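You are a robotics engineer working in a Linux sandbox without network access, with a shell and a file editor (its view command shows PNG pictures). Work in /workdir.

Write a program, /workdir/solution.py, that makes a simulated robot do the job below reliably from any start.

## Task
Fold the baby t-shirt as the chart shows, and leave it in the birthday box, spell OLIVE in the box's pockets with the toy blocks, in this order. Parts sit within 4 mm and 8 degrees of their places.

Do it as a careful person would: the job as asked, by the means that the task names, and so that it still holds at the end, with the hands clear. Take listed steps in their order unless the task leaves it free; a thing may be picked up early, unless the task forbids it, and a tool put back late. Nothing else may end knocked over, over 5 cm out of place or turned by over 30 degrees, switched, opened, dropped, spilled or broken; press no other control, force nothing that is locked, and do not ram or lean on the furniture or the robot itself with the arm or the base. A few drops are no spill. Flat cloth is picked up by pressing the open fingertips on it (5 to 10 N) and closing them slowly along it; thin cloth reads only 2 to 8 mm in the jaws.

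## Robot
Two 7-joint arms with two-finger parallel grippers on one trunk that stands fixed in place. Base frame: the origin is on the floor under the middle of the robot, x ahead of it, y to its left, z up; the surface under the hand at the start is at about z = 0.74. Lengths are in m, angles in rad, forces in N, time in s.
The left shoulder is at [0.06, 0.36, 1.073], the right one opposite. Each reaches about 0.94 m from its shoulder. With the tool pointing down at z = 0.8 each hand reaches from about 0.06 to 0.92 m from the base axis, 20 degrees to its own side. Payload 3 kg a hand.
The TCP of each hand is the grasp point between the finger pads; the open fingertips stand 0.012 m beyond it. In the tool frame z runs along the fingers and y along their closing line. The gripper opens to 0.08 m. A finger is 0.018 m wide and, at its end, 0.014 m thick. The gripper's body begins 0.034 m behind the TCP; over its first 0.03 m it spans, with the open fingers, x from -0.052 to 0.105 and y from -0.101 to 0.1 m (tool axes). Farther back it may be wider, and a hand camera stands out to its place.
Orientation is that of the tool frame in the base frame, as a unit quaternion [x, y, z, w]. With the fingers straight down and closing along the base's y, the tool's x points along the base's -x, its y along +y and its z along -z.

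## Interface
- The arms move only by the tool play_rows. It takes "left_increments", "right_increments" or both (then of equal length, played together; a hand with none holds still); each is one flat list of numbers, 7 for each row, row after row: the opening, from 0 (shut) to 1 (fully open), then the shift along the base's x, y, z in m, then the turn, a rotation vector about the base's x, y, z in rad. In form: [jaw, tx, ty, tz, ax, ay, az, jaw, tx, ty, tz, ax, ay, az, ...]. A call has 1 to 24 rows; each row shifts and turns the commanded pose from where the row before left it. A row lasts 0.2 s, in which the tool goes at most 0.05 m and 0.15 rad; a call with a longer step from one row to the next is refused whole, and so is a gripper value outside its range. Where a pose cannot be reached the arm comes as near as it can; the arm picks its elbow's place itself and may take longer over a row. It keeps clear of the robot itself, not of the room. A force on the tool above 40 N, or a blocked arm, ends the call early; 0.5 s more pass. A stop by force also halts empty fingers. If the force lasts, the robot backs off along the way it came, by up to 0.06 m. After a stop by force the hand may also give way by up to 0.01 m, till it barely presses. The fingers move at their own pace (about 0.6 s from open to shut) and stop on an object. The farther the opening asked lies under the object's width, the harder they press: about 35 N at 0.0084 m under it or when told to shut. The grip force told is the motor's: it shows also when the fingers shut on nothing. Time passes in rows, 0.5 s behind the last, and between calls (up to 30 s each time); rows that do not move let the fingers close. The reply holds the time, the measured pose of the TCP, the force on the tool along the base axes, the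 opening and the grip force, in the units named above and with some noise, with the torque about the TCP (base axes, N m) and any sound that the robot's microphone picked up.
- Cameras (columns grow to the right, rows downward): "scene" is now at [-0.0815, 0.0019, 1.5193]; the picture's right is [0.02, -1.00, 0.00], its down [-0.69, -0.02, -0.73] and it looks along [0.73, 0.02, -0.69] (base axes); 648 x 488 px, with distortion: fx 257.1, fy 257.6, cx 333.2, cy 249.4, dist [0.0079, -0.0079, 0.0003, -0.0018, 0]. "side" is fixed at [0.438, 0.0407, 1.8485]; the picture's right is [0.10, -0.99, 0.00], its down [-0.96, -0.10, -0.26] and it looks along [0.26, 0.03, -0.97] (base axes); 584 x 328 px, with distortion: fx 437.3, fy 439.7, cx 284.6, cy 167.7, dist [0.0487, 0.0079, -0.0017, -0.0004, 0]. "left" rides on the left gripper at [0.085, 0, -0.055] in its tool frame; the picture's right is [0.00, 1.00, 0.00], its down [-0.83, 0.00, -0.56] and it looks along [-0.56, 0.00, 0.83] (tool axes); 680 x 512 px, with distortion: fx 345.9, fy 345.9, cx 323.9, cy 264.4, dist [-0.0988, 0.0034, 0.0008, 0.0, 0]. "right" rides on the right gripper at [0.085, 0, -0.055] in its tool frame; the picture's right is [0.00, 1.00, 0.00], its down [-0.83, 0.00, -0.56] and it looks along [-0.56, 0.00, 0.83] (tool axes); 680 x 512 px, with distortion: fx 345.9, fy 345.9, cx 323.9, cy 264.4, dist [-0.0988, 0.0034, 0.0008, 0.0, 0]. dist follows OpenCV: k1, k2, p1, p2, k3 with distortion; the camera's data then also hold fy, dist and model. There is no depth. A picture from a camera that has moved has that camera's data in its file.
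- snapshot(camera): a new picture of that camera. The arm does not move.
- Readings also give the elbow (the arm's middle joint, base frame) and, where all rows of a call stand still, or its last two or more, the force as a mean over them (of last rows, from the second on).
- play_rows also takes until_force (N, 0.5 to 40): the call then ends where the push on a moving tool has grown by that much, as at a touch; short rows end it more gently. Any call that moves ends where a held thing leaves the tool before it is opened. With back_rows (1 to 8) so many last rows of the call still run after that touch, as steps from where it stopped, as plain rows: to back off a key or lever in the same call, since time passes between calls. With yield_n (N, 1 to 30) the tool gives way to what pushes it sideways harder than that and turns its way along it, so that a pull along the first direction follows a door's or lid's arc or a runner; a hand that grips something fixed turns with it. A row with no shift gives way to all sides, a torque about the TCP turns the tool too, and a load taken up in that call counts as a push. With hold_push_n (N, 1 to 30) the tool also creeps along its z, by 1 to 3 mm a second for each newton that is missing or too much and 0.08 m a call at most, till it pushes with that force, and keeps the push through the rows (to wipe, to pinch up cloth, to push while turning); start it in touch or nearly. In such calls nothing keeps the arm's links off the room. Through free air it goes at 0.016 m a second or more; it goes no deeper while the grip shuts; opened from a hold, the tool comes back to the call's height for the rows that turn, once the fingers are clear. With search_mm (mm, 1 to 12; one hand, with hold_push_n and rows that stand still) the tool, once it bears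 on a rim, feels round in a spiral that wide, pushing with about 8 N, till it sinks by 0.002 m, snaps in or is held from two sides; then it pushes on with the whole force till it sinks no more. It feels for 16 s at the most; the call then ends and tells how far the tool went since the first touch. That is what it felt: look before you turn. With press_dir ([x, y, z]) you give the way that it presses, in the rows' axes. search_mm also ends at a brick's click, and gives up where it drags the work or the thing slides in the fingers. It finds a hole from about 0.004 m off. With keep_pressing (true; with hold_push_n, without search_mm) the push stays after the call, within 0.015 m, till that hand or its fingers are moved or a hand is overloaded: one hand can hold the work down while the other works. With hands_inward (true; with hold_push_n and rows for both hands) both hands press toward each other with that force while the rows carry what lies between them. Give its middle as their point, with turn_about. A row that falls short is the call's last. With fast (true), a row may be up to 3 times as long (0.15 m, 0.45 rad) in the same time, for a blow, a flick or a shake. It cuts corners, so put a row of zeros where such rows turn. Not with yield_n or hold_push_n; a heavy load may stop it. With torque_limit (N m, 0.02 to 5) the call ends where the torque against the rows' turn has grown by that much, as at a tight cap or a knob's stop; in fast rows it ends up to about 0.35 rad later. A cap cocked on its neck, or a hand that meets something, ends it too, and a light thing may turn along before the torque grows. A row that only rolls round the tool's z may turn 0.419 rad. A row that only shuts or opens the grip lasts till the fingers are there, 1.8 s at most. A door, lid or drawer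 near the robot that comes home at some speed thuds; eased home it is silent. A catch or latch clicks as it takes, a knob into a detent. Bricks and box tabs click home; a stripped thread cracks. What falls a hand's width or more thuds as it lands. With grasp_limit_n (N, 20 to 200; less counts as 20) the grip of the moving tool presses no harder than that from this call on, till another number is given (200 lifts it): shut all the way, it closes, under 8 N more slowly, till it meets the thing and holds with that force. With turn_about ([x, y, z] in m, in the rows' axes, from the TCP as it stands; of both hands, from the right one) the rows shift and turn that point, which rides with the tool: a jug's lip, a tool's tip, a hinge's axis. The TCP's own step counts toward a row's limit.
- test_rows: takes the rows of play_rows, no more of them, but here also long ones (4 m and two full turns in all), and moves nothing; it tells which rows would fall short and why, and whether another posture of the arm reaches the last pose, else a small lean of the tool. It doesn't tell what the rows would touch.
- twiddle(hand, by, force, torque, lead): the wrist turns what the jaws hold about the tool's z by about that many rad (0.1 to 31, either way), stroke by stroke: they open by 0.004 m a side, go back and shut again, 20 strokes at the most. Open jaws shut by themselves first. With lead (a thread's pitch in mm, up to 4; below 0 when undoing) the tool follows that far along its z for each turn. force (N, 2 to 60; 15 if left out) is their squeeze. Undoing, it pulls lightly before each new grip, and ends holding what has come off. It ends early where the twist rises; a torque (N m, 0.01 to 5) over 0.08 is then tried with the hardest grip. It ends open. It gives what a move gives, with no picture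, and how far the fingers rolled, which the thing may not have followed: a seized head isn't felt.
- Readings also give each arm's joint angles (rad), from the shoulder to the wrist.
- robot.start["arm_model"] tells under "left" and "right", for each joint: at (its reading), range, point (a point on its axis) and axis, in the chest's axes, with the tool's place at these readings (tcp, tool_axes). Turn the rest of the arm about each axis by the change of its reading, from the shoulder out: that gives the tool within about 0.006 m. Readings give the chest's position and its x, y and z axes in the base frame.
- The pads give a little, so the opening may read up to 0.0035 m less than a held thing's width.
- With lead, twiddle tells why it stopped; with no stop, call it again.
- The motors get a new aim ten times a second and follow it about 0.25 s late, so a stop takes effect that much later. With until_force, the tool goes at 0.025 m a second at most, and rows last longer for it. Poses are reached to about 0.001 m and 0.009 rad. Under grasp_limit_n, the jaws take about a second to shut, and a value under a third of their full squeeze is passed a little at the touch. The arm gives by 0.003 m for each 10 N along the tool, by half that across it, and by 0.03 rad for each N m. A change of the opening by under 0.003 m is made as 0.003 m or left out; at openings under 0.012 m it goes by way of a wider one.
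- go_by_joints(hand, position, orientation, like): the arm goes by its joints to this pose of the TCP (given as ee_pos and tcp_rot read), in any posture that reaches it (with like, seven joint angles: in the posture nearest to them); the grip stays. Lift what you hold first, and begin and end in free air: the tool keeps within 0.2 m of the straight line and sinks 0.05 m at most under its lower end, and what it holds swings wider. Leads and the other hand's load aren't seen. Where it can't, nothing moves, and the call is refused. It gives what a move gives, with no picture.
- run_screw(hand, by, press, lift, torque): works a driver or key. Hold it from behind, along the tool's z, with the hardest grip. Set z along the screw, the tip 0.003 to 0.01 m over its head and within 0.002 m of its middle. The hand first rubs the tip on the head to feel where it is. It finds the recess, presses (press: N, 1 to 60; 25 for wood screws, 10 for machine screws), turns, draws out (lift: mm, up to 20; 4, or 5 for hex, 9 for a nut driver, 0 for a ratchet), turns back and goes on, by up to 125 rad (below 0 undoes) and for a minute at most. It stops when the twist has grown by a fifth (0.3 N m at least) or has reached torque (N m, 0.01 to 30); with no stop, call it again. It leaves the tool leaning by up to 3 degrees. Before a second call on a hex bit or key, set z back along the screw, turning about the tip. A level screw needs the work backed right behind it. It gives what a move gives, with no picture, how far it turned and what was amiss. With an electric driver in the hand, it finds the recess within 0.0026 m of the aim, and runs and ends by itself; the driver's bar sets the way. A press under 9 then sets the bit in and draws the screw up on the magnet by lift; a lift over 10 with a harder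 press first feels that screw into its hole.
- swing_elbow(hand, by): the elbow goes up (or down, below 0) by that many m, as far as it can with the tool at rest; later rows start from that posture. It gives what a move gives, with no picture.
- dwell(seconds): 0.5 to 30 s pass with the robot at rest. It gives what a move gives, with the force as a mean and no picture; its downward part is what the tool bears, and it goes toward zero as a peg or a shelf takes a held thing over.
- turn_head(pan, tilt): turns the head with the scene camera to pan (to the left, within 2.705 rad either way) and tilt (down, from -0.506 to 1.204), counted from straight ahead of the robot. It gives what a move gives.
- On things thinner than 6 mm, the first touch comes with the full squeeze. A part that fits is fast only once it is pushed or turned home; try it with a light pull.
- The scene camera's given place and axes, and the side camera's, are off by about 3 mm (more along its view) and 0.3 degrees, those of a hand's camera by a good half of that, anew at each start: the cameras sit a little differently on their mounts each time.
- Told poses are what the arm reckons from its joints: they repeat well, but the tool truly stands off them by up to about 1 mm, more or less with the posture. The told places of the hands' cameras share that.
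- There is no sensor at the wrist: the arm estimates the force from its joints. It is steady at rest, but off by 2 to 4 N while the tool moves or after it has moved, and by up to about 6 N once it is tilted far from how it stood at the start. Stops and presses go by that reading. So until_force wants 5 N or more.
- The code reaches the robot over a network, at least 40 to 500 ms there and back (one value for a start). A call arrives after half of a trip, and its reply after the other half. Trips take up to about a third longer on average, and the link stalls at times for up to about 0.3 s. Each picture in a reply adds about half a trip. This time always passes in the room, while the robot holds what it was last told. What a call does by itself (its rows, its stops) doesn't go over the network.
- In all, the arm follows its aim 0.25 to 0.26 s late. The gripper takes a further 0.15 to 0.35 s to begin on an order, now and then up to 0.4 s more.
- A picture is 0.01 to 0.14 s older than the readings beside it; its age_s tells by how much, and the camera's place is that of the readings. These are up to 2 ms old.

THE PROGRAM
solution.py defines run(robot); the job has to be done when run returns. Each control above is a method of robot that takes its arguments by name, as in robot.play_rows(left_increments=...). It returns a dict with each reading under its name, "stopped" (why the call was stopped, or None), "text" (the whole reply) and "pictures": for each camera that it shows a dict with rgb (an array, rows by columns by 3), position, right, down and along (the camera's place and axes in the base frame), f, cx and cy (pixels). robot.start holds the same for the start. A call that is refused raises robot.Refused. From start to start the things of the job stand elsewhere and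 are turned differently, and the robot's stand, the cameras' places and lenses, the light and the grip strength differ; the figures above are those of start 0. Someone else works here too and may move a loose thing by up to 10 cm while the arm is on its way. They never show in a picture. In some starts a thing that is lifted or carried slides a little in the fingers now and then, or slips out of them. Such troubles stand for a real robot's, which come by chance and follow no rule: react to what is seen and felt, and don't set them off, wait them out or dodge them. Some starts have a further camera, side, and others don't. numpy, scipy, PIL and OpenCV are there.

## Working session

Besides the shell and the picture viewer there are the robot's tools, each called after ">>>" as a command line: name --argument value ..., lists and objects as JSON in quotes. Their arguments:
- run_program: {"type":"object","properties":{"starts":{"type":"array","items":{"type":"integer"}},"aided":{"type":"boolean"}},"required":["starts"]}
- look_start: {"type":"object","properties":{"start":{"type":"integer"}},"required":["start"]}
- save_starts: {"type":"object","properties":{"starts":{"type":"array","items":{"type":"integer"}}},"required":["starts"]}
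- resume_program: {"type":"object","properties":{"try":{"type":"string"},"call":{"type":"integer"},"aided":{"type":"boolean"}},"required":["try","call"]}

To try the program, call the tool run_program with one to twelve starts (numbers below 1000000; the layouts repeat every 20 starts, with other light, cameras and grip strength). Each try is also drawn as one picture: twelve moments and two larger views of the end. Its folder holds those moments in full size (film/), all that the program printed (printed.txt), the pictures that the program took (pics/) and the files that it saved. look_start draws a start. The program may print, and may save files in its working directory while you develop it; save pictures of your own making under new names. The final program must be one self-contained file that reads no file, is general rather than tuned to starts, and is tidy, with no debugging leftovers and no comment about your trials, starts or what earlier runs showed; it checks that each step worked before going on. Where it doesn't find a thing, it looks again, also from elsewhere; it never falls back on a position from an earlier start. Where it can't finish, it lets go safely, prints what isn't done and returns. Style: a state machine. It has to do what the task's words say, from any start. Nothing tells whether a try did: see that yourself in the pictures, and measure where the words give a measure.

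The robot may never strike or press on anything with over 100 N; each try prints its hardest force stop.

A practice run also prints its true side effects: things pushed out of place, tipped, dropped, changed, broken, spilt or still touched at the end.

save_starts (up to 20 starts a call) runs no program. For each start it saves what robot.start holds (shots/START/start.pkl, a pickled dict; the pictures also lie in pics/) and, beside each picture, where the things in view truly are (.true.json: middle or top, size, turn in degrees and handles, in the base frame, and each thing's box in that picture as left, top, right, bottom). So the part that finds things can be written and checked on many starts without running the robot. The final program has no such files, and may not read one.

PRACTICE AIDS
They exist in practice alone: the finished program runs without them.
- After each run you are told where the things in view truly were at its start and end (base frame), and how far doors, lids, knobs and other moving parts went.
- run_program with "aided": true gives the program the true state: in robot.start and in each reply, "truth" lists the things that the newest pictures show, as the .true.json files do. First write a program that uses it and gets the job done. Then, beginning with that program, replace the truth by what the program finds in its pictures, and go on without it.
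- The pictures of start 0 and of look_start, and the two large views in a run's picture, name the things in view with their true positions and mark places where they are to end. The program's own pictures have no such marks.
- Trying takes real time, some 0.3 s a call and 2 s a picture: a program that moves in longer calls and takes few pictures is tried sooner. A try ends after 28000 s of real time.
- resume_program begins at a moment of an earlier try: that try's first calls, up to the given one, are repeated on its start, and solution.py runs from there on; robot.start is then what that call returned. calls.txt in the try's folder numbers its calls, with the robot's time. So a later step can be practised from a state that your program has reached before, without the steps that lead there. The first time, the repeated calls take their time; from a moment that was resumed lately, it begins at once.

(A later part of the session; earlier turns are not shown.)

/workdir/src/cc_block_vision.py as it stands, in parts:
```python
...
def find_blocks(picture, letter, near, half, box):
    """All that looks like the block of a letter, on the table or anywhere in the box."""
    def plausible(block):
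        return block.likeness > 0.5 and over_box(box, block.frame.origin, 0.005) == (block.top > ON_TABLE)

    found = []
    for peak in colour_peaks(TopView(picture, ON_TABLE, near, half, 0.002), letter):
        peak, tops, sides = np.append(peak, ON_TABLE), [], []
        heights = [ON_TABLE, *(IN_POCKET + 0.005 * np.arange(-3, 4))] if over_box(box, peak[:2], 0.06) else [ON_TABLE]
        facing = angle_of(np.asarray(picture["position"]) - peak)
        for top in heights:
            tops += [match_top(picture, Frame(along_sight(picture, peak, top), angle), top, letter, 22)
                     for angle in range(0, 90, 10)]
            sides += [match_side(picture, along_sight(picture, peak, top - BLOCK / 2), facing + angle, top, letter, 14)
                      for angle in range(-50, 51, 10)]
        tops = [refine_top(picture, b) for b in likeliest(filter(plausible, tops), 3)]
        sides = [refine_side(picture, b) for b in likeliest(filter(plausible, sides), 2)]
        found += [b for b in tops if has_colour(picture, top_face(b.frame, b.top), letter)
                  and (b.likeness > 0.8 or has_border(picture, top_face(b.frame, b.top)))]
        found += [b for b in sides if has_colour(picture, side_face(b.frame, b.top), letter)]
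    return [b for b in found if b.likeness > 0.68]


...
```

```bash
cd /workdir && cat src/f_blocks.py && cat t17.py t18.py t19.py
```

```text
# ---------------------------------------------------------------- spelling the name

BELOW_TOP, HOVER, CARRY = 0.005, 0.08, 0.84
UPRIGHT_REACH, FARTHEST, WRIST_RANGE = 0.783, 0.872, 140
BLOCK_OPENING = 0.56
BLOCK_EDGE = along_polygon(BLOCK / 2 * np.array([[1, 1], [1, -1], [-1, -1], [-1, 1], [1, 1]]))
BOX_EDGE = along_polygon(np.array([[BOX_BACK, BOX_SIDE], [BOX_BACK, -BOX_SIDE], [BOX_FRONT, -BOX_SIDE],
                                   [BOX_FRONT, BOX_SIDE], [BOX_BACK, BOX_SIDE]]))

Grasp = namedtuple("Grasp", "hand pose opening")


def wrist_twist(hand, place, yaw):
    return abs(yaw - easy_yaw(hand, place))


def within_reach(block):
    return min(distance_from(h, block.frame.origin) for h in HANDS) < FARTHEST + 0.025


class SpellName(Machine):
    """The left hand brings each block to the middle of the table; the right hand sets it into its pocket."""

    MOST_STEPS, MOST_TROUBLES = 110, 14

    def __init__(self, arms, room):
        super().__init__(arms, room)
        self.blocks = {}
        self.seated = set()
        self.letter = NAME[0]

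    def rest(self, hand):
        y = 0.42 if hand == "left" else min(-0.42, self.room.box.origin[1] - 0.1)
        return pose((0.5, y), 0.98, 0)

    def pocket(self, letter):
        return self.room.box.world(POCKETS[NAME.index(letter)])

    # -- planning

    def obstacles(self, letter):
        """Points on the edges of all that stands as high as the fingertips when they take this block."""
        tips = self.blocks[letter].top - BELOW_TOP - 0.014
        edges = [b.frame.world(BLOCK_EDGE) for n, b in self.blocks.items() if n != letter and b.top > tips]
        return np.concatenate(edges + [self.room.box.world(BOX_EDGE) if RIM > tips else np.full((1, 2), 9.0)])

    def clearance(self, letter, grasp):
        """The gap between the things around and the open fingers, or the body of a leaning hand."""
        u, v = Frame(grasp.pose[:2], grasp.pose[3]).local(self.obstacles(letter)).T
        gap = np.maximum(np.abs(u) - 0.012, np.abs(v) - grasp.opening * FULL_OPENING / 2 - 0.018).min()
        if np.linalg.norm(grasp.pose[4:]) > 15:
            gap = min(gap, np.maximum(np.abs(u - 0.075) - 0.055, np.abs(v) - 0.105).min())
        return gap

    def upright_grasp(self, letter, hand, angle):
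        """The grasp from straight above, turned by an angle from the block's letter."""
        block = self.blocks[letter]
        yaw = wrapped(block.frame.angle + angle, easy_yaw(hand, block.frame.origin))
        return Grasp(hand, pose(block.frame.origin, block.top - BELOW_TOP, yaw), BLOCK_OPENING)

    def far_grasp(self, letter, hand):
        """The grasp with the arm stretched out; the jaws turn the block square as they shut."""
        frame = self.blocks[letter].frame
        back = SHOULDER[hand][:2] - frame.origin
        short = np.clip(np.linalg.norm(back) - FARTHEST, 0.0, 0.016)
        yaw = wrapped(angle_of(back), easy_yaw(hand, frame.origin))
        width = BLOCK * np.abs(heading(yaw - frame.angle)).sum()
        place = frame.origin + short * unit(back)
        return Grasp(hand, in_reach(hand, pose(place, ON_TABLE - 0.007, yaw)), (width + 0.014) / FULL_OPENING)

    def best_grasp(self, letter, turn=0.0):
        """The grasp with room for the fingers, and for the wrist to turn the block by so much."""
        block = self.blocks[letter]
        hand = min(HANDS, key=lambda h: distance_from(h, block.frame.origin))
        if distance_from(hand, block.frame.origin) > UPRIGHT_REACH and block.top == ON_TABLE:
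            return self.far_grasp(letter, hand)

        def worth(grasp):
            yaw = grasp.pose[3]
            twist = max(wrist_twist(hand, grasp.pose, yaw), wrist_twist(hand, self.middle(), yaw + turn))
            return min(self.clearance(letter, grasp), 0.008) - twist * 2e-5 - 0.1 * (twist > WRIST_RANGE)

        return max((self.upright_grasp(letter, hand, angle) for angle in (0, 90, 180, 270)), key=worth)

    def ready(self, letter):
        """Whether the right hand can take this block as its pocket needs it."""
        block, grasp = self.blocks[letter], self.upright_grasp(letter, "right", 90)
        return (block.letter_up and block.top == ON_TABLE and distance_from("right", grasp.pose) < UPRIGHT_REACH
                and wrist_twist("right", grasp.pose, grasp.pose[3]) < WRIST_RANGE and self.clearance(letter, grasp) > 0)

    def middle(self):
        return np.array([self.room.edge + 0.14, 0.0])

    def free_spot(self, letter, room):
        """A place that both hands reach, with so much room around it or else the most."""
        spots = [self.middle() + (x, y) for x in np.arange(-0.05, 0.1, 0.01) for y in np.arange(-0.2, 0.2, 0.01)]
        spots = np.array([spot for spot in spots if not over_box(self.room.box, spot)
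                          and max(distance_from(h, spot) for h in HANDS) < UPRIGHT_REACH - 0.015])
        taken = [b.frame.world(BLOCK_EDGE) for n, b in self.blocks.items() if n != letter]
        gaps = cKDTree(np.concatenate(taken + [self.room.box.world(BOX_EDGE)])).query(spots)[0]
        return spots[np.argmax(np.minimum(gaps, room) - 0.1 * np.linalg.norm(spots - self.middle(), axis=1))]

    # -- looking

    def visit(self, hand, goal, jaw=None):
        """Takes a hand to a pose, and the other one out of its way."""
        self.arms.rise(HANDS, CARRY)
        other = HANDS[hand == "left"]
        if np.linalg.norm(self.arms.pose(other)[:2] - goal[:2]) < 0.3:
            self.arms.go(other, self.rest(other), exact=False)
        self.arms.move({hand: [goal], other: [self.rest(other)]}, jaw={hand: jaw})

    def lookouts(self):
        """Poses to search from: first from above, then from low in front, where the blocks' sides show."""
        high = [camera_pose((0.64, y), 1.1, 0, 12) for y in (self.room.heap[1] + 0.27, 0.0, 0.55)]
        low = [camera_pose((self.room.edge - 0.09, y), 1.02, 0) for y in (0.48, 0.2, -0.08, -0.3, -0.55)]
        return high + low + [camera_pose((0.66, y), 1.1, 0, 12) for y in (-0.6, -0.15, 0.2)]

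    def note(self, block):
        """Remembers a block. O and I read the same both ways up, so they keep the turn that they had."""
        letter = block.letter
        if letter in "OI":
            before = self.blocks[letter].frame.angle if letter in self.blocks else self.room.box.angle
            block = block._replace(frame=Frame(block.frame.origin, wrapped(block.frame.angle, before, 180)))
        self.blocks[letter] = block
        print("    saw", letter, block.frame.origin, block.frame.angle, block[2:])  # dbg

    def look_closely(self, grasp):
        """Looks at the block from above its grasp, and tells whether it lies as was thought."""
        before = self.blocks[self.letter]
        self.visit(grasp.hand, raised(grasp.pose, HOVER), jaw=1.0)
        sightings = find_blocks(self.arms.picture(grasp.hand), self.letter, before.frame.origin, 0.13, self.room.box)
        found = best_sightings(sightings, [b for b in self.blocks.values() if b is not before])
        if not found:
            raise Trouble(f"the {self.letter} is no longer where it was")
        self.note(found[0])
        block = self.blocks[self.letter]
        turn = wrapped(block.frame.angle - before.frame.angle, 0, 360 if block.letter_up else 90)
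        return gap_between(block, before) < 0.015 and abs(turn) < 15 and block.letter_up == before.letter_up

    def sits_in_pocket(self, picture, letter, slack):
        guess = Frame(self.pocket(letter), self.room.box.angle)
        block = refine_top(picture, match_top(picture, guess, IN_POCKET, letter, 10))
        turn = wrapped(block.frame.angle - guess.angle, 0, 180 if letter in "OI" else 360)
        print("    seat", letter, (block.frame.origin - guess.origin) * 1000, turn, block[2:])  # dbg
        if not (block.letter_up and block.likeness > 0.72 and abs(turn) < 5
                and np.linalg.norm(block.frame.origin - guess.origin) < slack):
            return False
        self.blocks[letter] = block
        return True

    # -- handling blocks

    def holds_block(self, hand):
        return self.arms.grip(hand) > 5 and 0.024 < self.arms.width(hand) < 0.048

    def take(self, grasp):
        """Grasps the block and lifts it; gives the pose at which it was grasped."""
        hand = grasp.hand
        self.arms.go(hand, raised(grasp.pose, 0.022), jaw=grasp.opening, step=0.02)
        if self.arms.go(hand, grasp.pose, until_force=12):
            raise Trouble("the fingers came down on something")
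        self.arms.set_jaws([hand], 0.0)
        held = self.arms.pose(hand)
        print("    took", (held - grasp.pose) * [1000, 1000, 1000, 1, 1, 1], held[3:], self.arms.width(hand), self.arms.grip(hand))  # dbg
        if not self.holds_block(hand):
            raise Trouble("the jaws did not shut on a block")
        self.arms.go(hand, at_height(held, max(CARRY, held[2] + 0.05)))
        return held

    def set_down(self, hand, goal):
        self.arms.go(hand, at_height(goal, self.arms.pose(hand)[2]), raised(goal, 0.016))
        if not self.holds_block(hand):
            raise Slipped("the block has left the jaws")
        self.arms.go(hand, raised(goal, -0.003), until_force=6)
        print("    down", self.arms.pose(hand) - goal)  # dbg
        self.arms.set_jaws([hand], self.arms.width(hand) / FULL_OPENING + 0.2)
        self.arms.rise([hand], CARRY)

    def shift_block(self, turn, room):
        """Carries the block to a free spot and turns it on the way."""
        letter, grasp = self.letter, self.best_grasp(self.letter, turn)
        block, leaning = self.blocks[letter], grasp.pose[4:].any()
        spot = self.free_spot(letter, 0.14 if leaning else room)
        self.visit(grasp.hand, raised(grasp.pose, HOVER))
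        held = self.take(grasp)
        if leaning:
            turn = wrapped(held[3] - block.frame.angle, 0, 90)
        z = held[2] - (block.top - ON_TABLE)
        self.set_down(grasp.hand, pose(spot, z, held[3] + (0 if leaning else turn), held[4:]))
        self.blocks[letter] = block._replace(frame=Frame(spot, block.frame.angle + turn), top=ON_TABLE)

    def letter_side(self):
        """The way that a tipped block's letter faces; if no side shows it, any side will do."""
        frame = self.blocks[self.letter].frame
        sides = [wrapped(frame.angle + 90 * k, 180) for k in range(4)]
        for first in (0, 2):
            yaws = {h: wrapped(sides[first] + 225, easy_yaw(h, frame.origin)) for h in HANDS}
            hand = min(HANDS, key=lambda h: wrist_twist(h, frame.origin, yaws[h]))
            self.visit(hand, pose(frame.origin - 0.025 * heading(yaws[hand]), 0.83, yaws[hand]), jaw=1.0)
            picture = self.arms.picture(hand)
            for side in sides[first:first + 2]:
                if shows_letter(picture, self.blocks[self.letter], side):
                    return side
        return min(sides, key=lambda side: abs(side - 180))

    def recover(self, state):
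        """Sets a block that is still held down on the table."""
        for hand in filter(self.holds_block, HANDS):
            try:
                self.arms.rise([hand], CARRY)
                spot = self.free_spot(self.letter, 0.07)
                self.set_down(hand, pose(spot, ON_TABLE - BELOW_TOP, self.arms.pose(hand)[3]))
            except Trouble as trouble:
                print("   ", trouble)
        self.arms.let_go()
        return self.survey

    # -- states

    def survey(self):
        """Finds the box, the blocks that sit in their pockets, and the other blocks."""
        def unsure(letter):
            enough = 0.78 if count > 2 else 0.93
            return letter not in self.seated and (letter not in self.blocks or trust(self.blocks[letter]) < enough)

        self.visit("right", camera_pose(self.room.box.world([BOX_MIDDLE - 0.065, 0]), 1.08, 0, 16), jaw=1.0)
        picture = self.room.look_at_box([k for k, n in enumerate(NAME) if n not in self.seated])
        self.blocks = {}
        self.seated = {n for n in NAME if self.sits_in_pocket(picture, n, 0.006 if n in self.seated else 0.003)}
        seated, sightings = dict(self.blocks), []
        for count, look in enumerate(self.lookouts() + [None]):
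            for letter in filter(unsure, NAME):
                found = find_blocks(picture, letter, (0.75, picture["position"][1]), (0.24, 0.34), self.room.box)
                sightings += filter(within_reach, found)
            self.blocks = dict(seated)
            for block in best_sightings(sightings, seated.values()):
                self.note(block)
            if look is None or not any(map(unsure, NAME)):
                break
            hand = "left" if look[1] > 0.05 else "right"
            self.visit(hand, look, jaw=1.0)
            picture = self.arms.picture(hand)
        return self.choose if set(self.blocks) - self.seated else None

    def choose(self):
        """Picks the next letter, or first a block that is in its way."""
        loose = [n for n in NAME if n in self.blocks and n not in self.seated]
        if not loose:
            return self.survey
        strays = [n for n in loose if self.blocks[n].top > ON_TABLE]
        others = sorted((n for n in loose[1:] if not self.ready(n)),
                        key=lambda n: gap_between(self.blocks[n], self.blocks[loose[0]]))
        free = [n for n in loose[:1] + others if self.ready(n) or self.clearance(n, self.best_grasp(n)) > 0]
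        self.letter = (strays + free + loose)[0]
        print("    letter", self.letter)  # dbg
        block = self.blocks[self.letter]
        if self.ready(self.letter):
            return self.insert
        at_hand = block.top == ON_TABLE and all(distance_from(h, block.frame.origin) < UPRIGHT_REACH for h in HANDS)
        return self.roll if at_hand and not block.letter_up else self.fetch

    def fetch(self):
        """Brings the block to the middle of the table, with its letter upright."""
        def turn():
            block = self.blocks[self.letter]
            return wrapped(self.room.box.angle - block.frame.angle, 0, 360 if block.letter_up else 90)

        if self.look_closely(self.best_grasp(self.letter, turn())):
            self.shift_block(turn(), 0.08)
        return self.choose

    def roll(self):
        """Turns a tipped block's letter toward the robot, and then up."""
        if not self.look_closely(self.best_grasp(self.letter)):
            return self.choose
        self.shift_block(180 - self.letter_side(), 0.14)
        hand = self.best_grasp(self.letter).hand
        quarters = round((180 - self.blocks[self.letter].frame.angle) / 90)
        if not self.look_closely(self.upright_grasp(self.letter, hand, 90 * quarters)):
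            return self.choose
        block = self.blocks[self.letter]
        yaw = wrapped(block.frame.angle, 180, 90) - 360 * (hand == "left")
        leaning = pose(block.frame.origin + 0.006 * heading(yaw), 0.763, yaw, 45 * heading(yaw))
        self.arms.go(hand, raised(leaning, 0.06))
        self.take(Grasp(hand, leaning, BLOCK_OPENING))
        self.set_down(hand, pose(block.frame.origin, 0.77, yaw, -24 * heading(yaw)))
        return self.survey

    def insert(self):
        """Sets the block into its pocket, and looks whether it sits there."""
        letter, arms = self.letter, self.arms
        if not self.look_closely(self.upright_grasp(letter, "right", 90)):
            return self.choose
        held = self.take(self.upright_grasp(letter, "right", 90))
        in_hand = Frame(held[:2], held[3]).local(self.blocks[letter].frame.origin)[0]
        above_foot = held[2] - TABLE
        yaw = self.room.box.angle + 90
        arms.go("right", pose(self.pocket(letter) + 0.02 * heading(yaw), 0.85, yaw))
        first = NAME.index(letter)
        empty = [k for k in range(first, min(first + 2, len(NAME))) if NAME[k] not in self.seated]
        box, clearness = fit_pockets(arms.picture("right"), self.room.box, empty, 0.008, 0.0004)
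        print("    pockets", box.origin, box.angle, clearness)  # dbg
        if clearness < 0.1:
            raise Trouble("the pocket is not where it was")
        self.room.box, yaw = box, box.angle + 90
        goal = pose(self.pocket(letter) - in_hand * heading(yaw), RIM + above_foot, yaw)
        lean = in_reach("right", raised(goal, POCKET_FLOOR - RIM))[4:]
        goal = pose(goal[:2] + above_foot * np.radians(lean), goal[2], yaw, lean)
        arms.go("right", at_height(goal, 0.84), raised(goal, 0.009), step=0.02)
        print("    over", (arms.pose("right") - goal) * [1000, 1000, 1000, 1, 1, 1], lean)  # dbg
        arms.go("right", raised(goal, 0.005))
        print("    over", (arms.pose("right") - goal) * [1000, 1000, 1000, 1, 1, 1])  # dbg
        arms.go("right", raised(goal, POCKET_FLOOR - RIM), until_force=6)
        print("    touch", (arms.pose("right") - goal) * [1000, 1000, 1000, 1, 1, 1])  # dbg
        if arms.pose("right")[2] > goal[2] - 0.005:
            arms.set_jaws(["right"], 0.0, 0.0, hold_push_n=8, search_mm=4)
            print("    felt", (arms.pose("right") - goal) * [1000, 1000, 1000, 1, 1, 1], arms.reading["text"][:300])  # dbg
        if arms.pose("right")[2] > goal[2] - 0.003:
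            raise Trouble("the block does not go into its pocket")
        arms.set_jaws(["right"], 0.52)
        arms.go("right", at_height(arms.pose("right"), 0.82), pose(self.pocket(letter), 0.87, yaw))
        if not self.sits_in_pocket(arms.picture("right"), letter, 0.003):
            raise Trouble("the block does not sit in its pocket")
        self.seated.add(letter)
        return self.choose
import o,numpy as np,vis as S,cv2
box=S.Frame((0.841,-0.3),0); d='runs/039_start33/pics/'; ims=[]
np.set_printoptions(precision=3,suppress=True)
for f in ['293_left','295_right','297_left','301_left','308_left','312_left','316_left','318_right','320_left']:
    p=o.load(d+f+'.png'); v=S.TopView(p,S.ON_TABLE,(0.75,p['position'][1]),(0.24,0.34),0.002)
    pk=S.colour_peaks(v,'I'); print(f,p['position'],'peaks',pk.tolist() if 0 else np.round(pk,2).tolist())
    print('   found',[(np.round(b.frame.origin,3).tolist(),round(b.top,3),b.letter_up,round(b.likeness,2)) for b in S.find_blocks(p,'I',(0.75,p['position'][1]),(0.24,0.34),box)])
    c=np.array([0.719,0.533])
    for k in range(4):
        fr=S.Frame(c,124+90*k); 
        if (p['position'][:2]-c)@fr.u>0.03 and abs(p['position'][1]-0.533)<0.34:
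            b=S.refine_side(p,S.match_side(p,fr.world([0.016,0]),fr.angle,S.ON_TABLE,'I',8)); print('   side',fr.angle,round(b.likeness,2),b.frame.origin,np.round(S.ground_colour(p,S.side_face(b.frame,b.top)),2))
    u,w=S.project(p,np.array([*c,0.756])).astype(int)
    if 40<u<640 and 40<w<470: ims.append(o.lab(cv2.resize(cv2.convertScaleAbs(p['rgb'][w-40:w+40,u-40:u+40,::-1],alpha=2),None,fx=3,fy=3),f))
o.mont(ims,6)
import o,numpy as np,sys,time,importlib.util,re
import vis as N
sp=importlib.util.spec_from_file_location('old','solution_039.py'); O=importlib.util.module_from_spec(sp); sp.loader.exec_module(O)
for d in o.runs('039'):
    k=int(d.split('start')[-1])
    if str(k) not in sys.argv[1].split(','): continue
    fs=o.pics(d); snaps=[l.split() for l in open(d+'/calls.txt') if 'snapshot' in l]; T=[float(re.match(r'(\d+) s',l)[1]) for l in open(d+'/printed.txt') if 'survey' in l][0]
    box=N.Frame((0.841,-0.3-0.2*(k%20==9)),0); n=0; t0=time.time()
    for f,s in zip(fs,snaps):
        p=o.load(f)
        if float(s[1])<T or p['position'][2]<1.05 or n>5: continue
        n+=1
        for L in 'OLIVE':
            a=(p,L,(0.75,p['position'][1]),(0.24,0.34),box); new=[b for b in N.find_blocks(*a) if N.within_reach(b)]; old=O.find_blocks(*a)
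            ex=[b for b in new if all(N.gap_between(b,c)>0.025 for c in old)]
            if ex: print(k,f[-13:],L,[(np.round(b.frame.origin,3).tolist(),round(b.top,3),bool(b.letter_up),round(b.likeness,2)) for b in ex[:2]])
    print(k,n,round(time.time()-t0))
import o,numpy as np,vis as S
np.set_printoptions(precision=4,suppress=True)
for f in ['293_left','308_left']:
    p=o.load('runs/039_start33/pics/'+f+'.png'); v=S.TopView(p,S.ON_TABLE,(0.75,p['position'][1]),(0.24,0.34),0.002)
    pk=np.append(S.colour_peaks(v,'I')[1],S.ON_TABLE); facing=S.angle_of(p['position']-pk); print(pk,facing)
    for a in range(-50,51,10):
        b=S.match_side(p,S.along_sight(p,pk,0.756),facing+a,S.ON_TABLE,'I',14); r=S.refine_side(p,b)
        print(round(b.frame.angle),b.frame.origin,round(b.likeness,2),'->',round(r.frame.angle),r.frame.origin,round(r.likeness,2),np.round(S.ground_colour(p,S.side_face(r.frame,r.top)),2))
```

```bash
cd /workdir && cat src/a_base.py && cat src/d_room.py src/dd_machine.py src/g_run.py src/c_box_vision.py
```

```text
"""Fold the baby t-shirt into the birthday box, then spell OLIVE in the box's pockets.

The job is two state machines, FoldShirt and SpellName. Every state looks, acts and names the next state;
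the next look is the check of what the last state did.
Lengths are in m, angles in degrees, forces in N.
"""
from collections import Counter, namedtuple
from itertools import permutations, product

import cv2
import numpy as np
from scipy.optimize import least_squares, minimize
from scipy.spatial import cKDTree
from scipy.spatial.transform import Rotation

# ---------------------------------------------------------------- robot and table

HANDS = ("left", "right")
SIDE = {"left": 1, "right": -1}
SHOULDER = {"left": np.array([0.06, 0.36, 1.073]), "right": np.array([0.06, -0.36, 1.073])}
WRIST_BACK, WRIST_ASIDE, MAX_STRETCH = 0.207, 0.088, 0.708
CAMERA_ON_TOOL = np.array([0.085, 0.0, -0.055])
FINGERS_DOWN = Rotation.from_quat([0, 1, 0, 0])
FULL_OPENING = 0.08
TABLE = 0.74


class Trouble(Exception):
    """A step did not work out."""


class Slipped(Trouble):
    """What a hand held has left it."""


# ---------------------------------------------------------------- plane geometry

def unit(v):
    v = np.asarray(v, float)
    return v / max(np.linalg.norm(v), 1e-9)


def heading(angle):
    return np.array([np.cos(np.radians(angle)), np.sin(np.radians(angle))])


def angle_of(v):
    return np.degrees(np.arctan2(v[1], v[0]))


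def turned(points, angle):
    c, s = heading(angle)
    return np.asarray(points, float) @ np.array([[c, s], [-s, c]])


def wrapped(angle, middle=0.0, period=360.0):
    return (angle - middle + period / 2) % period - period / 2 + middle


def extreme(points, direction):
    return points[np.argmax(points @ np.asarray(direction, float))]


class Frame:
    """A place on the table: an origin, an axis u, and an axis v to the left of u."""

    def __init__(self, origin, angle):
        self.origin, self.angle = np.array(origin, float), float(angle)
        self.u, self.v = heading(angle), heading(angle + 90)

    def world(self, points):
        return turned(points, self.angle) + self.origin

    def local(self, points):
        return turned(np.asarray(points) - self.origin, -self.angle)

    def toward(self, other, part):
        return Frame(self.origin + part * (other.origin - self.origin),
                     self.angle + part * wrapped(other.angle - self.angle))


# ---------------------------------------------------------------- arms

def pose(place, z, yaw, lean=(0, 0)):
    """A tool pose. At yaw 0 the jaws close along y; lean tells where the wrist tips, and how far."""
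    return np.array([place[0], place[1], z, yaw, lean[0], lean[1]], float)


def raised(p, by):
    return p + [0, 0, by, 0, 0, 0]


def at_height(p, z):
    return raised(p, z - p[2])


def swing(lean):
    lean = np.radians(lean)
    return Rotation.from_rotvec(np.stack([-lean[..., 1], lean[..., 0], 0 * lean[..., 0]], -1))


def rotation_of(p):
    return swing(p[4:]) * Rotation.from_euler("z", p[3], degrees=True) * FINGERS_DOWN


def stretch(hand, position, leans):
    """How far the arm has to stretch for a tool position, for each of the leans."""
    axis = swing(leans).apply([0, 0, -1])
    back = SHOULDER[hand] - (position - WRIST_BACK * axis)
    along = (back * axis).sum(-1)
    aside = np.linalg.norm(back - along[..., None] * axis, axis=-1)
    return np.hypot(along, aside - WRIST_ASIDE)


def in_reach(hand, p):
    """The pose, leaned toward the shoulder as far as is needed to reach it."""
    leans = p[4:] + np.arange(0, 56, 0.5)[:, None] * unit(SHOULDER[hand][:2] - p[:2])
    good = stretch(hand, p[:3], leans) <= MAX_STRETCH
    if not good.any():
        raise Trouble(f"{np.round(p[:3], 2)} is out of the {hand} hand's reach")
    return np.concatenate([p[:4], leans[np.argmax(good)]])


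def distance_from(hand, place):
    return np.linalg.norm(place[:2] - SHOULDER[hand][:2])


def easy_yaw(hand, place):
    """The yaw in the middle of the wrist's range at a place."""
    return angle_of(place[:2] - SHOULDER[hand][:2]) - 45 * SIDE[hand]


def camera_pose(place, z, yaw, tip=0.0):
    """The tool pose that puts a hand's camera at a place, tipped toward looking straight down."""
    p = pose(place, z, yaw, tip * heading(yaw))
    p[:3] -= rotation_of(p).apply(CAMERA_ON_TOOL)
    return p


class Arms:
    """Moves the two hands through poses and keeps the newest readings."""

    def __init__(self, robot):
        self.robot = robot
        self.reading = robot.start if "left_ee_pos" in robot.start else robot.dwell(seconds=0.5)
        self.jaw = {h: 0.0 if self.grip(h) > 3 else min(1.0, self.width(h) / FULL_OPENING) for h in HANDS}
        self.mount_errors = {h: [] for h in HANDS}

    def width(self, hand):
        return self.reading[hand + "_width"]

    def grip(self, hand):
        return self.reading[hand + "_grip_force"]

    def pose(self, hand):
        rotation = Rotation.from_quat(self.reading[hand + "_tcp_rot"])
        up = -rotation.apply([0, 0, 1])
        lean = np.degrees(np.arccos(min(up[2], 1.0))) * unit(up[:2])
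        ahead = -(swing(lean).inv() * rotation).apply([1, 0, 0])
        position = np.array(self.reading[hand + "_ee_pos"])
        return np.array([*position, wrapped(angle_of(ahead), easy_yaw(hand, position)), *lean])

    def picture(self, camera):
        """A new picture; that of a hand's camera comes with the camera's corrected place."""
        picture = self.robot.snapshot(camera=camera)["pictures"][camera]
        if camera not in HANDS:
            return picture
        errors = self.mount_errors[camera]
        if self.width(camera) > FULL_OPENING - 0.0005:
            errors.append(mount_error(picture))
        if not errors:
            return picture
        shift = rotation_of(self.pose(camera)).apply(np.median(errors, axis=0))
        return dict(picture, position=np.asarray(picture["position"]) + shift)

    def play(self, rows, **options):
        """Plays rows (a list for each hand); tells why they were stopped, or None."""
        count = len(next(iter(rows.values())))
        for first in range(0, count, 24):
            part = {h: rows[h][first:first + 24] for h in rows}
            increments = {h + "_increments": [float(x) for row in part[h] for x in row] for h in part}
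            self.reading = self.robot.play_rows(**increments, **options)
            self.jaw.update({h: part[h][-1][0] for h in part})
            if self.reading["stopped"]:
                return self.reading["stopped"]
        return None

    def set_jaws(self, hands, *openings, **options):
        return self.play({h: [[opening] + [0] * 6 for opening in openings] for h in hands}, **options)

    @staticmethod
    def leg(hand, start, end, count):
        """Shifts and turns that lead from one pose to another in so many rows."""
        poses = [start] + [in_reach(hand, start + (end - start) * k / count) for k in range(1, count)] + [end]
        turns = [rotation_of(p) for p in poses]
        return np.array([[*(q[:3] - p[:3]), *(b * a.inv()).as_rotvec()]
                         for p, q, a, b in zip(poses, poses[1:], turns, turns[1:])])

    def move(self, paths, jaw=None, step=0.049, exact=True, **options):
        """Takes each hand through its list of poses, in step with the other."""
        now = {h: self.pose(h) for h in paths}
        rows = {h: [] for h in paths}
        for goals in zip(*paths.values()):
            goal = {h: in_reach(h, p) for h, p in zip(paths, goals)}
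            count = int(max(max(np.linalg.norm(goal[h][:3] - now[h][:3]) / step,
                                np.linalg.norm(goal[h][3:] - now[h][3:]) / 8.4) for h in paths)) + 1
            while True:
                legs = {h: self.leg(h, now[h], goal[h], count) for h in paths}
                if max(np.linalg.norm(leg[:, 3:], axis=1).max() for leg in legs.values()) < 0.149:
                    break
                count += 1
                if count > 80:
                    raise Trouble("there is no smooth way to a pose")
            for h in paths:
                opening = jaw.get(h) if isinstance(jaw, dict) else jaw
                rows[h] += [[self.jaw[h] if opening is None else opening, *row] for row in legs[h]]
            now = goal
        stopped = self.play(rows, **options)
        if stopped and "left the tool" in stopped:
            raise Slipped(stopped)
        if stopped and "until_force" not in options:
            raise Trouble(stopped)
        if exact and not options and any(np.linalg.norm(self.pose(h)[:3] - now[h][:3]) > 0.01 for h in paths):
            raise Trouble("a hand fell short of its pose")
        return stopped

    def go(self, hand, *poses, **options):
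        return self.move({hand: poses}, **options)

    def rise(self, hands, z):
        low = [h for h in hands if self.pose(h)[2] < z - 0.005]
        if low:
            self.move({h: [at_height(self.pose(h), z)] for h in low})

    def let_go(self):
        """Opens the hands a little where they are and lifts them clear."""
        self.play({h: [[min(1.0, self.width(h) / FULL_OPENING + 0.25)] + [0] * 6] for h in HANDS})
        self.rise(HANDS, 0.86)


# ---------------------------------------------------------------- pictures

def project(picture, points):
    """Pixels of points in the base frame."""
    ray = points - np.asarray(picture["position"])
    depth = np.maximum(ray @ np.asarray(picture["along"]), 1e-3)
    x, y = ray @ np.asarray(picture["right"]) / depth, ray @ np.asarray(picture["down"]) / depth
    k1, k2, p1, p2, k3 = picture.get("dist", [0] * 5)
    r2 = np.minimum(x * x + y * y, 2.5)
    gain = 1 + r2 * (k1 + r2 * (k2 + r2 * k3))
    column = picture["cx"] + picture["f"] * (x * gain + 2 * p1 * x * y + p2 * (r2 + 2 * x * x))
    row = picture["cy"] + picture.get("fy", picture["f"]) * (y * gain + p1 * (r2 + 2 * y * y) + 2 * p2 * x * y)
    return np.stack([column, row], -1)


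def colours_at(picture, points):
    """The picture's colours at a two-dimensional array of points; black where it does not reach."""
    pixels = project(picture, points).astype(np.float32)
    return cv2.remap(picture["rgb"], pixels[..., 0], pixels[..., 1], cv2.INTER_LINEAR).astype(np.float32)


def peak_of(values, places):
    """The place of the largest value, between the samples."""
    k = int(np.clip(np.argmax(values), 1, len(values) - 2))
    before, top, after = values[k - 1:k + 2]
    offset = 0.5 * (after - before) / max(2 * top - before - after, 1e-9)
    return places[k] + (places[1] - places[0]) * np.clip(offset, -1, 1)


def mount_error(picture):
    """How far a hand's camera sits off its told place (tool axes), from where it sees the open pads."""
    face, pad_back, pad_end = 0.009, 0.04956, 0.0104
    camera = dict(picture, position=CAMERA_ON_TOOL, right=[0, 1, 0], down=[-0.829, 0, -0.559], along=[-0.559, 0, 0.829])
    z, y = np.arange(-0.008, 0.022, 0.0002), np.arange(-0.06, 0.06, 0.0002)
    zs, ys = np.meshgrid(z, y, indexing="ij")
    grey = cv2.GaussianBlur(colours_at(camera, np.dstack([0 * ys + face, ys, zs])).mean(-1), (0, 0), 2)
    rise_z, rise_y = np.gradient(np.log(grey + 10))
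    backs, ends = [], []
    for side in (1, -1):
        near = np.abs(side * y - pad_back) < 0.0045
        backs.append(peak_of(side * rise_y[(z > -0.002) & (z < 0.005)].mean(0)[near], y[near]))
        near = np.abs(z - pad_end) < 0.006
        profile = rise_z[:, np.abs(backs[-1] - side * 0.0045 - y) < 0.0025].mean(1)[near]
        ends.append((profile.max(), peak_of(profile, z[near])))
    scale = (backs[0] - backs[1]) / 2 / pad_back
    error = [(CAMERA_ON_TOOL[0] - face) * (1 / scale - 1), -np.mean(backs) / scale,
             pad_end - CAMERA_ON_TOOL[2] - (max(ends)[1] - CAMERA_ON_TOOL[2]) / scale]
    return np.clip(error, -0.004, 0.004)


class TopView:
    """A picture redrawn as seen from straight above, true to scale at height z. Rows run along x."""

    def __init__(self, picture, z, middle, half, pixel=0.001, blur=1.0):
        self.pixel = pixel
        self.corner = np.asarray(middle, float) - half
        x, y = (np.arange(0, 2 * h, pixel) for h in np.broadcast_to(half, 2))
        self.places = np.stack(np.meshgrid(x, y, indexing="ij"), -1) + self.corner
        image = colours_at(picture, np.dstack([self.places, np.full(self.places.shape[:2], z)]))
        self.seen = image.sum(-1) > 0
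        self.image = cv2.GaussianBlur(image, (0, 0), blur)
        self.r, self.g, self.b = np.moveaxis(self.image / (self.image.sum(-1, keepdims=True) + 20), -1, 0)

    def outlines(self, mask, least_area=0.0):
        """The outlines of a mask's patches, the largest first."""
        contours, _ = cv2.findContours(mask.astype(np.uint8), cv2.RETR_EXTERNAL, cv2.CHAIN_APPROX_NONE)
        contours = [c for c in contours if cv2.contourArea(c) * self.pixel ** 2 > least_area]
        return [c[:, 0, ::-1] * self.pixel + self.corner for c in sorted(contours, key=cv2.contourArea, reverse=True)]

    def sample(self, layer, places):
        """A layer of this view at a two-dimensional array of places."""
        cells = ((places - self.corner) / self.pixel).astype(np.float32)
        return cv2.remap(layer.astype(np.float32), cells[..., 1], cells[..., 0], cv2.INTER_LINEAR,
                         borderMode=cv2.BORDER_REPLICATE)

    def best_frame(self, layer, points, weights, guess, shift, turn):
        """The frame near a guess in which the weighted points gather the most of a layer, and that sum."""
        grid = np.linspace(-1, 1, 9)
        offsets = np.stack(np.meshgrid(grid, grid), -1).reshape(-1, 1, 2)
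        while shift > self.pixel / 3:
            angles = guess.angle + turn * grid[::2]
            sums = np.array([self.sample(layer, guess.origin + shift * offsets + turned(points, a)) @ weights
                             for a in angles])
            i, k = np.unravel_index(np.argmax(sums), sums.shape)
            guess = Frame(guess.origin + shift * offsets[k, 0], angles[i])
            shift, turn = shift / 2.5, turn / 2
        return guess, sums[i, k]


def opened(mask, size):
    return cv2.morphologyEx(mask.astype(np.uint8), cv2.MORPH_OPEN, np.ones((size, size))) > 0


def closed(mask, size):
    return cv2.morphologyEx(mask.astype(np.uint8), cv2.MORPH_CLOSE, np.ones((size, size))) > 0


def middle_of(outline):
    moments = cv2.moments((outline * 1000).astype(np.float32))
    return np.array([moments["m10"], moments["m01"]]) / moments["m00"] / 1000


# ---------------------------------------------------------------- where things are

class Room:
    """Keeps track of the table's edge, the heap and the box."""

    def __init__(self, arms):
        self.arms = arms
        self.heap = self.edge = self.box = None
        self.read_scene(arms.robot.start["pictures"].get("scene") or arms.picture("scene"))
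        for pan in (0.0, -0.4, 0.4):
            if self.heap is not None and self.edge and self.box:
                return
            self.look_round(pan)
        if self.heap is None or not self.edge or not self.box:
            raise Trouble("the shirt, the table or the box is not to be seen")

    def read_scene(self, picture):
        outline = shirt_outline(picture, (0.72, 0.0), 0.76, 0.003, (0.25, 0.7))
        if outline is not None:
            self.heap = middle_of(outline)
            self.edge = self.edge or table_edge(picture, self.heap[1])
        self.box = rough_box(picture) or self.box

    def look_round(self, pan):
        """Looks with the head's camera, with the hands out of its way."""
        self.arms.rise(HANDS, 0.9)
        self.arms.move({h: [pose((0.4, 0.55 * SIDE[h]), 1.0, 0)] for h in HANDS}, exact=False)
        self.arms.robot.turn_head(pan=pan, tilt=0.8)
        self.read_scene(self.arms.picture("scene"))

    def look_at_box(self, empty=range(5)):
        """Finds the box anew with the right hand's camera, and gives the picture."""
        for attempt, z in enumerate((1.08, 1.18, 1.1)):
            if attempt == 2:
                self.look_round(-0.3)
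            middle = self.box.world([BOX_MIDDLE, 0])
            self.arms.go("right", camera_pose(middle - (0.065, 0), z, 0, 16), jaw=1.0)
            picture = self.arms.picture("right")
            box = find_box(picture, middle, empty)
            print("    box", box and (box.origin, box.angle))  # dbg
            if box:
                self.box = box
                return picture
        raise Trouble("the box is not to be seen")
# ---------------------------------------------------------------- the state machine

class Machine:
    """Runs states: each is a method that does one step and returns the next state, or None at the end."""

    MOST_STEPS, MOST_TROUBLES = 40, 8

    def __init__(self, arms, room):
        self.arms, self.room = arms, room
        self.visits = Counter()

    def recover(self, state):
        """Makes the hands safe after a state went wrong, and names the state to go on with."""
        self.arms.let_go()
        return state

    def steps_left(self):
        return self.MOST_STEPS - sum(self.visits.values())

    def run(self, state):
        troubles, failed = 0, False
        while state:
            if not self.steps_left() or troubles > self.MOST_TROUBLES:
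                raise Trouble(f"too many tries; the last step was {state.__name__}")
            try:
                if failed:
                    state, failed = self.recover(state), False
                print(f"{self.arms.reading['time_s']:.0f} s: {state.__name__}")
                self.visits[state.__name__] += 1
                state = state()
            except (Trouble, self.arms.robot.Refused) as trouble:
                print("   ", trouble)
                troubles, failed = troubles + 1, True
# ---------------------------------------------------------------- the job

def run(robot):
    arms = Arms(robot)
    undone = {"shirt": ["the shirt is not folded into the box"], "name": ["the name is not spelled"]}
    try:
        room = Room(arms)
        shirt = FoldShirt(arms, room)
        shirt.run(shirt.open_heap)
        undone["shirt"] = shirt.faults
        name = SpellName(arms, room)
        try:
            name.run(name.survey)
        finally:
            undone["name"] = [f"the {letter} is not in its pocket" for letter in NAME if letter not in name.seated]
    except Exception as trouble:
        print("Giving up:", repr(trouble))
    try:
        arms.let_go()
    except (Trouble, robot.Refused) as trouble:
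        print("The hands could not be lifted clear:", trouble)
    undone = undone["shirt"] + undone["name"]
    print("Not done: " + "; ".join(undone) + "." if undone else "Done.")
# ---------------------------------------------------------------- seeing the box

# The box's frame has its origin in the middle pocket; u points from the box's front to its back.
BOX_MIDDLE, BOX_FRONT, BOX_BACK, BOX_SIDE = -0.116, -0.267, 0.035, 0.126
BOX_FLOOR, RIM, POCKET_FLOOR = 0.744, 0.772, 0.762
POCKETS = np.array([[0.0, 0.096 - 0.048 * k] for k in range(5)])
POCKET = 0.033


def square(side, count=8):
    """Points on a square's sides, clear of its corners."""
    line = np.stack([np.full(count, side / 2), np.linspace(-0.012, 0.012, count)], -1)
    return np.concatenate([turned(line, a) for a in (0, 90, 180, 270)])


def pink_places(picture, near, half, pixel):
    view = TopView(picture, RIM, near, half, pixel, blur=0.7)
    pink = (view.r - view.g > 0.035) & (view.r - view.g < 0.17) & (view.b - view.g > -0.012) & (view.r > view.b)
    count, labels, stats, _ = cv2.connectedComponentsWithStats(closed(pink, 5).astype(np.uint8))
    long_ones = [k for k in range(1, count) if stats[k, 2:4].max() * pixel > 0.09]
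    return view.places[np.isin(labels, long_ones) & pink]


def fit_pockets(picture, guess, which, shift, pixel):
    """The box's frame from the rims of some pockets, and how clearly they showed."""
    view = TopView(picture, RIM, guess.origin, 0.15, pixel)
    gap = 2 * pixel
    points = np.concatenate([POCKETS[k] + square(POCKET + side * gap) for side in (1, -1) for k in which])
    weights = np.repeat([2, -2], len(points) // 2) / len(points)
    green = np.where(view.seen, view.image[..., 1], np.median(view.image[..., 1]))
    return view.best_frame(np.log(green + 10), points, weights, guess, shift, 2.0)


def find_box(picture, near, empty=range(5)):
    """The box's frame, in a picture taken from above it; or None."""
    pink = pink_places(picture, near, 0.28, 0.001)
    if len(pink) < 500:
        return None
    angle = wrapped(cv2.minAreaRect(pink.astype(np.float32))[2], 0, 90)
    low, high = np.percentile(turned(pink, -angle), (0.5, 99.5), axis=0)
    if abs(high[1] - low[1] - 2 * BOX_SIDE - 0.008) > 0.015:
        return None
    frame = Frame(turned([low[0] - BOX_FRONT + 0.004, (low[1] + high[1]) / 2], angle), angle)
    if not len(empty):
        return frame
    frame, clearness = fit_pockets(picture, frame, empty, 0.008, 0.001)
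    return frame if clearness > 0.08 else None


def rough_box(picture):
    """The box's frame to within a few centimetres, from afar; or None."""
    pink = pink_places(picture, (0.73, -0.1), (0.22, 0.65), 0.003)
    if len(pink) < 30:
        return None
    pink = pink[np.abs(pink[:, 1] - np.median(pink[:, 1])) < 2.2 * BOX_SIDE]
    return Frame((pink[:, 0].min() - BOX_FRONT + 0.02, (pink[:, 1].min() + pink[:, 1].max()) / 2), 0)
```

```bash
cd /workdir && python3 t19.py; python3 t17.py
```

```text
[0.718  0.5089 0.772 ] -119.72699313657648
-170 [0.7339 0.522 ] 0.32 -> -177 [0.7346 0.521 ] 0.33 [124.5    0.02]
-160 [0.7377 0.5105] 0.25 -> -168 [0.7376 0.5086] 0.28 [104.81   0.04]
-150 [0.7297 0.5234] 0.3 -> -141 [0.7283 0.5255] 0.34 [316.48   0.06]
-140 [0.7279 0.5263] 0.35 -> -131 [0.7263 0.5262] 0.38 [329.67   0.09]
-130 [0.7254 0.5257] 0.4 -> -121 [0.7237 0.528 ] 0.41 [258.14   0.06]
-120 [0.7234 0.5282] 0.43 -> -118 [0.7229 0.5285] 0.42 [252.6    0.05]
-110 [0.7212 0.5299] 0.42 -> -118 [0.723  0.5285] 0.42 [251.5    0.05]
-100 [0.7189 0.531 ] 0.41 -> -109 [0.7214 0.5304] 0.41 [321.28   0.1 ]
-90 [0.7158 0.5316] 0.37 -> -99 [0.7183 0.5314] 0.4 [348.31   0.13]
-80 [0.726  0.5301] 0.33 -> -82 [0.7273 0.5299] 0.33 [35.17  0.12]
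-70 [0.7228 0.5354] 0.32 -> -61 [0.719  0.5338] 0.59 [49.48  0.29]
[0.718  0.5093 0.772 ] -120.08850716770812
-170 [0.7367 0.5083] 0.3 -> -174 [0.7366 0.5068] 0.32 [56.16  0.04]
-160 [0.7336 0.5263] 0.24 -> -169 [0.7345 0.5243] 0.29 [59.91  0.09]
-150 [0.7296 0.5233] 0.28 -> -141 [0.7286 0.5262] 0.32 [236.67   0.06]
-140 [0.7278 0.5243] 0.33 -> -131 [0.7258 0.5257] 0.38 [359.14   0.04]
-130 [0.7255 0.5261] 0.39 -> -121 [0.7236 0.528 ] 0.4 [171.48   0.02]
-120 [0.7233 0.5282] 0.41 -> -112 [0.7215 0.5296] 0.4 [264.35   0.07]
-110 [0.7349 0.5248] 0.42 -> -104 [0.7336 0.5256] 0.44 [43.95  0.12]
-100 [0.7321 0.5263] 0.42 -> -91 [0.7294 0.5278] 0.44 [46.   0.1]
-90 [0.7298 0.5287] 0.43 -> -92 [0.7301 0.5283] 0.44 [47.11  0.08]
-80 [0.7263 0.5293] 0.38 -> -89 [0.7293 0.5288] 0.44 [50.73  0.12]
-70 [0.7221 0.5344] 0.36 -> -61 [0.7195 0.5337] 0.62 [45.5  0.3]
293_left [0.639 0.371 1.101] peaks [[0.94, 0.11], [0.72, 0.51]]
   found []
   side 214.0 0.84 [0.718 0.533] [100.18   0.39]
   side 304.0 0.66 [0.718 0.533] [64.52  0.3 ]
295_right [ 0.637 -0.002  1.095] peaks [[0.95, 0.11], [0.7, -0.29], [0.65, -0.29], [0.72, -0.32]]
   found []
297_left [0.66  0.551 1.1  ] peaks []
   found []
   side 124.0 0.47 [0.719 0.534] [122.14   0.03]
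   side 214.0 0.45 [0.717 0.534] [83.88  0.14]
301_left [0.75  0.3   1.101] peaks [[0.95, 0.12]]
   found [([0.948, 0.117], 0.772, True, 0.76), ([0.948, 0.117], 0.772, True, 0.76)]
   side 214.0 0.0 [0.727 0.515] [0. 0.]
   side 304.0 0.0 [0.731 0.533] [0. 0.]
308_left [0.639 0.373 1.1  ] peaks [[0.94, 0.11], [0.72, 0.51]]
   found []
   side 214.0 0.84 [0.718 0.533] [111.25   0.35]
   side 304.0 0.66 [0.718 0.533] [69.4   0.31]
312_left [0.66  0.55  1.101] peaks []
   found []
   side 124.0 0.44 [0.719 0.534] [58.15  0.11]
   side 214.0 0.41 [0.718 0.533] [90.08  0.12]
316_left [0.751 0.3   1.1  ] peaks [[0.95, 0.12]]
   found []
   side 214.0 0.0 [0.727 0.515] [0. 0.]
   side 304.0 0.0 [0.731 0.533] [0. 0.]
318_right [ 0.75  -0.301  1.099] peaks [[0.66, -0.34], [0.72, -0.33], [0.69, -0.33], [0.7, -0.29], [0.65, -0.3]]
   found []
320_left [0.714 0.382 0.902] peaks [[0.97, 0.1]]
   found []
   side 214.0 0.0 [0.726 0.512] [0. 0.]
   side 304.0 0.21 [0.719 0.524] [0. 0.]
```

```bash
cd /workdir && python3 - <<'E'
s=open('src/cc_block_vision.py').read()
s=s.replace("facing + angle, top, letter, 14)","facing + angle, top, letter, 26)")
open('src/cc_block_vision.py','w').write(s)
E
./mk.sh; time python3 t17.py | grep -A1 "^[0-9]" | grep -v "^--"; cat mk.sh
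```

```text
293_left [0.639 0.371 1.101] peaks [[0.94, 0.11], [0.72, 0.51]]
   found [([0.718, 0.533], 0.772, False, 0.83), ([0.718, 0.534], 0.772, False, 0.84)]
295_right [ 0.637 -0.002  1.095] peaks [[0.95, 0.11], [0.7, -0.29], [0.65, -0.29], [0.72, -0.32]]
   found []
297_left [0.66  0.551 1.1  ] peaks []
   found []
301_left [0.75  0.3   1.101] peaks [[0.95, 0.12]]
   found [([0.948, 0.117], 0.772, True, 0.76), ([0.948, 0.117], 0.772, True, 0.76)]
308_left [0.639 0.373 1.1  ] peaks [[0.94, 0.11], [0.72, 0.51]]
   found [([0.718, 0.534], 0.772, False, 0.83), ([0.718, 0.533], 0.772, False, 0.85)]
312_left [0.66  0.55  1.101] peaks []
   found []
316_left [0.751 0.3   1.1  ] peaks [[0.95, 0.12]]
   found []
318_right [ 0.75  -0.301  1.099] peaks [[0.66, -0.34], [0.72, -0.33], [0.69, -0.33], [0.7, -0.29], [0.65, -0.3]]
   found []
320_left [0.714 0.382 0.902] peaks [[0.97, 0.1]]
   found []
#!/bin/bash
# mk.sh extra files...   (no args: the deliverable, debug lines stripped)
cd /workdir
python3 - "$@" <<'P'
import glob,sys
parts=[open(f).read().strip('\n') for f in sorted(glob.glob('src/*.py'))]
open('vis.py','w').write('\n\n\n'.join(parts)+'\n')
text='\n\n\n'.join(parts+[open(f).read().strip('\n') for f in sys.argv[1:]])+'\n'
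if len(sys.argv)==1: text=''.join(l for l in text.splitlines(True) if not l.rstrip().endswith('# dbg'))
open('solution.py','w').write(text)
P
real	0m3.796s
user	0m3.773s
sys	0m0.102s
```

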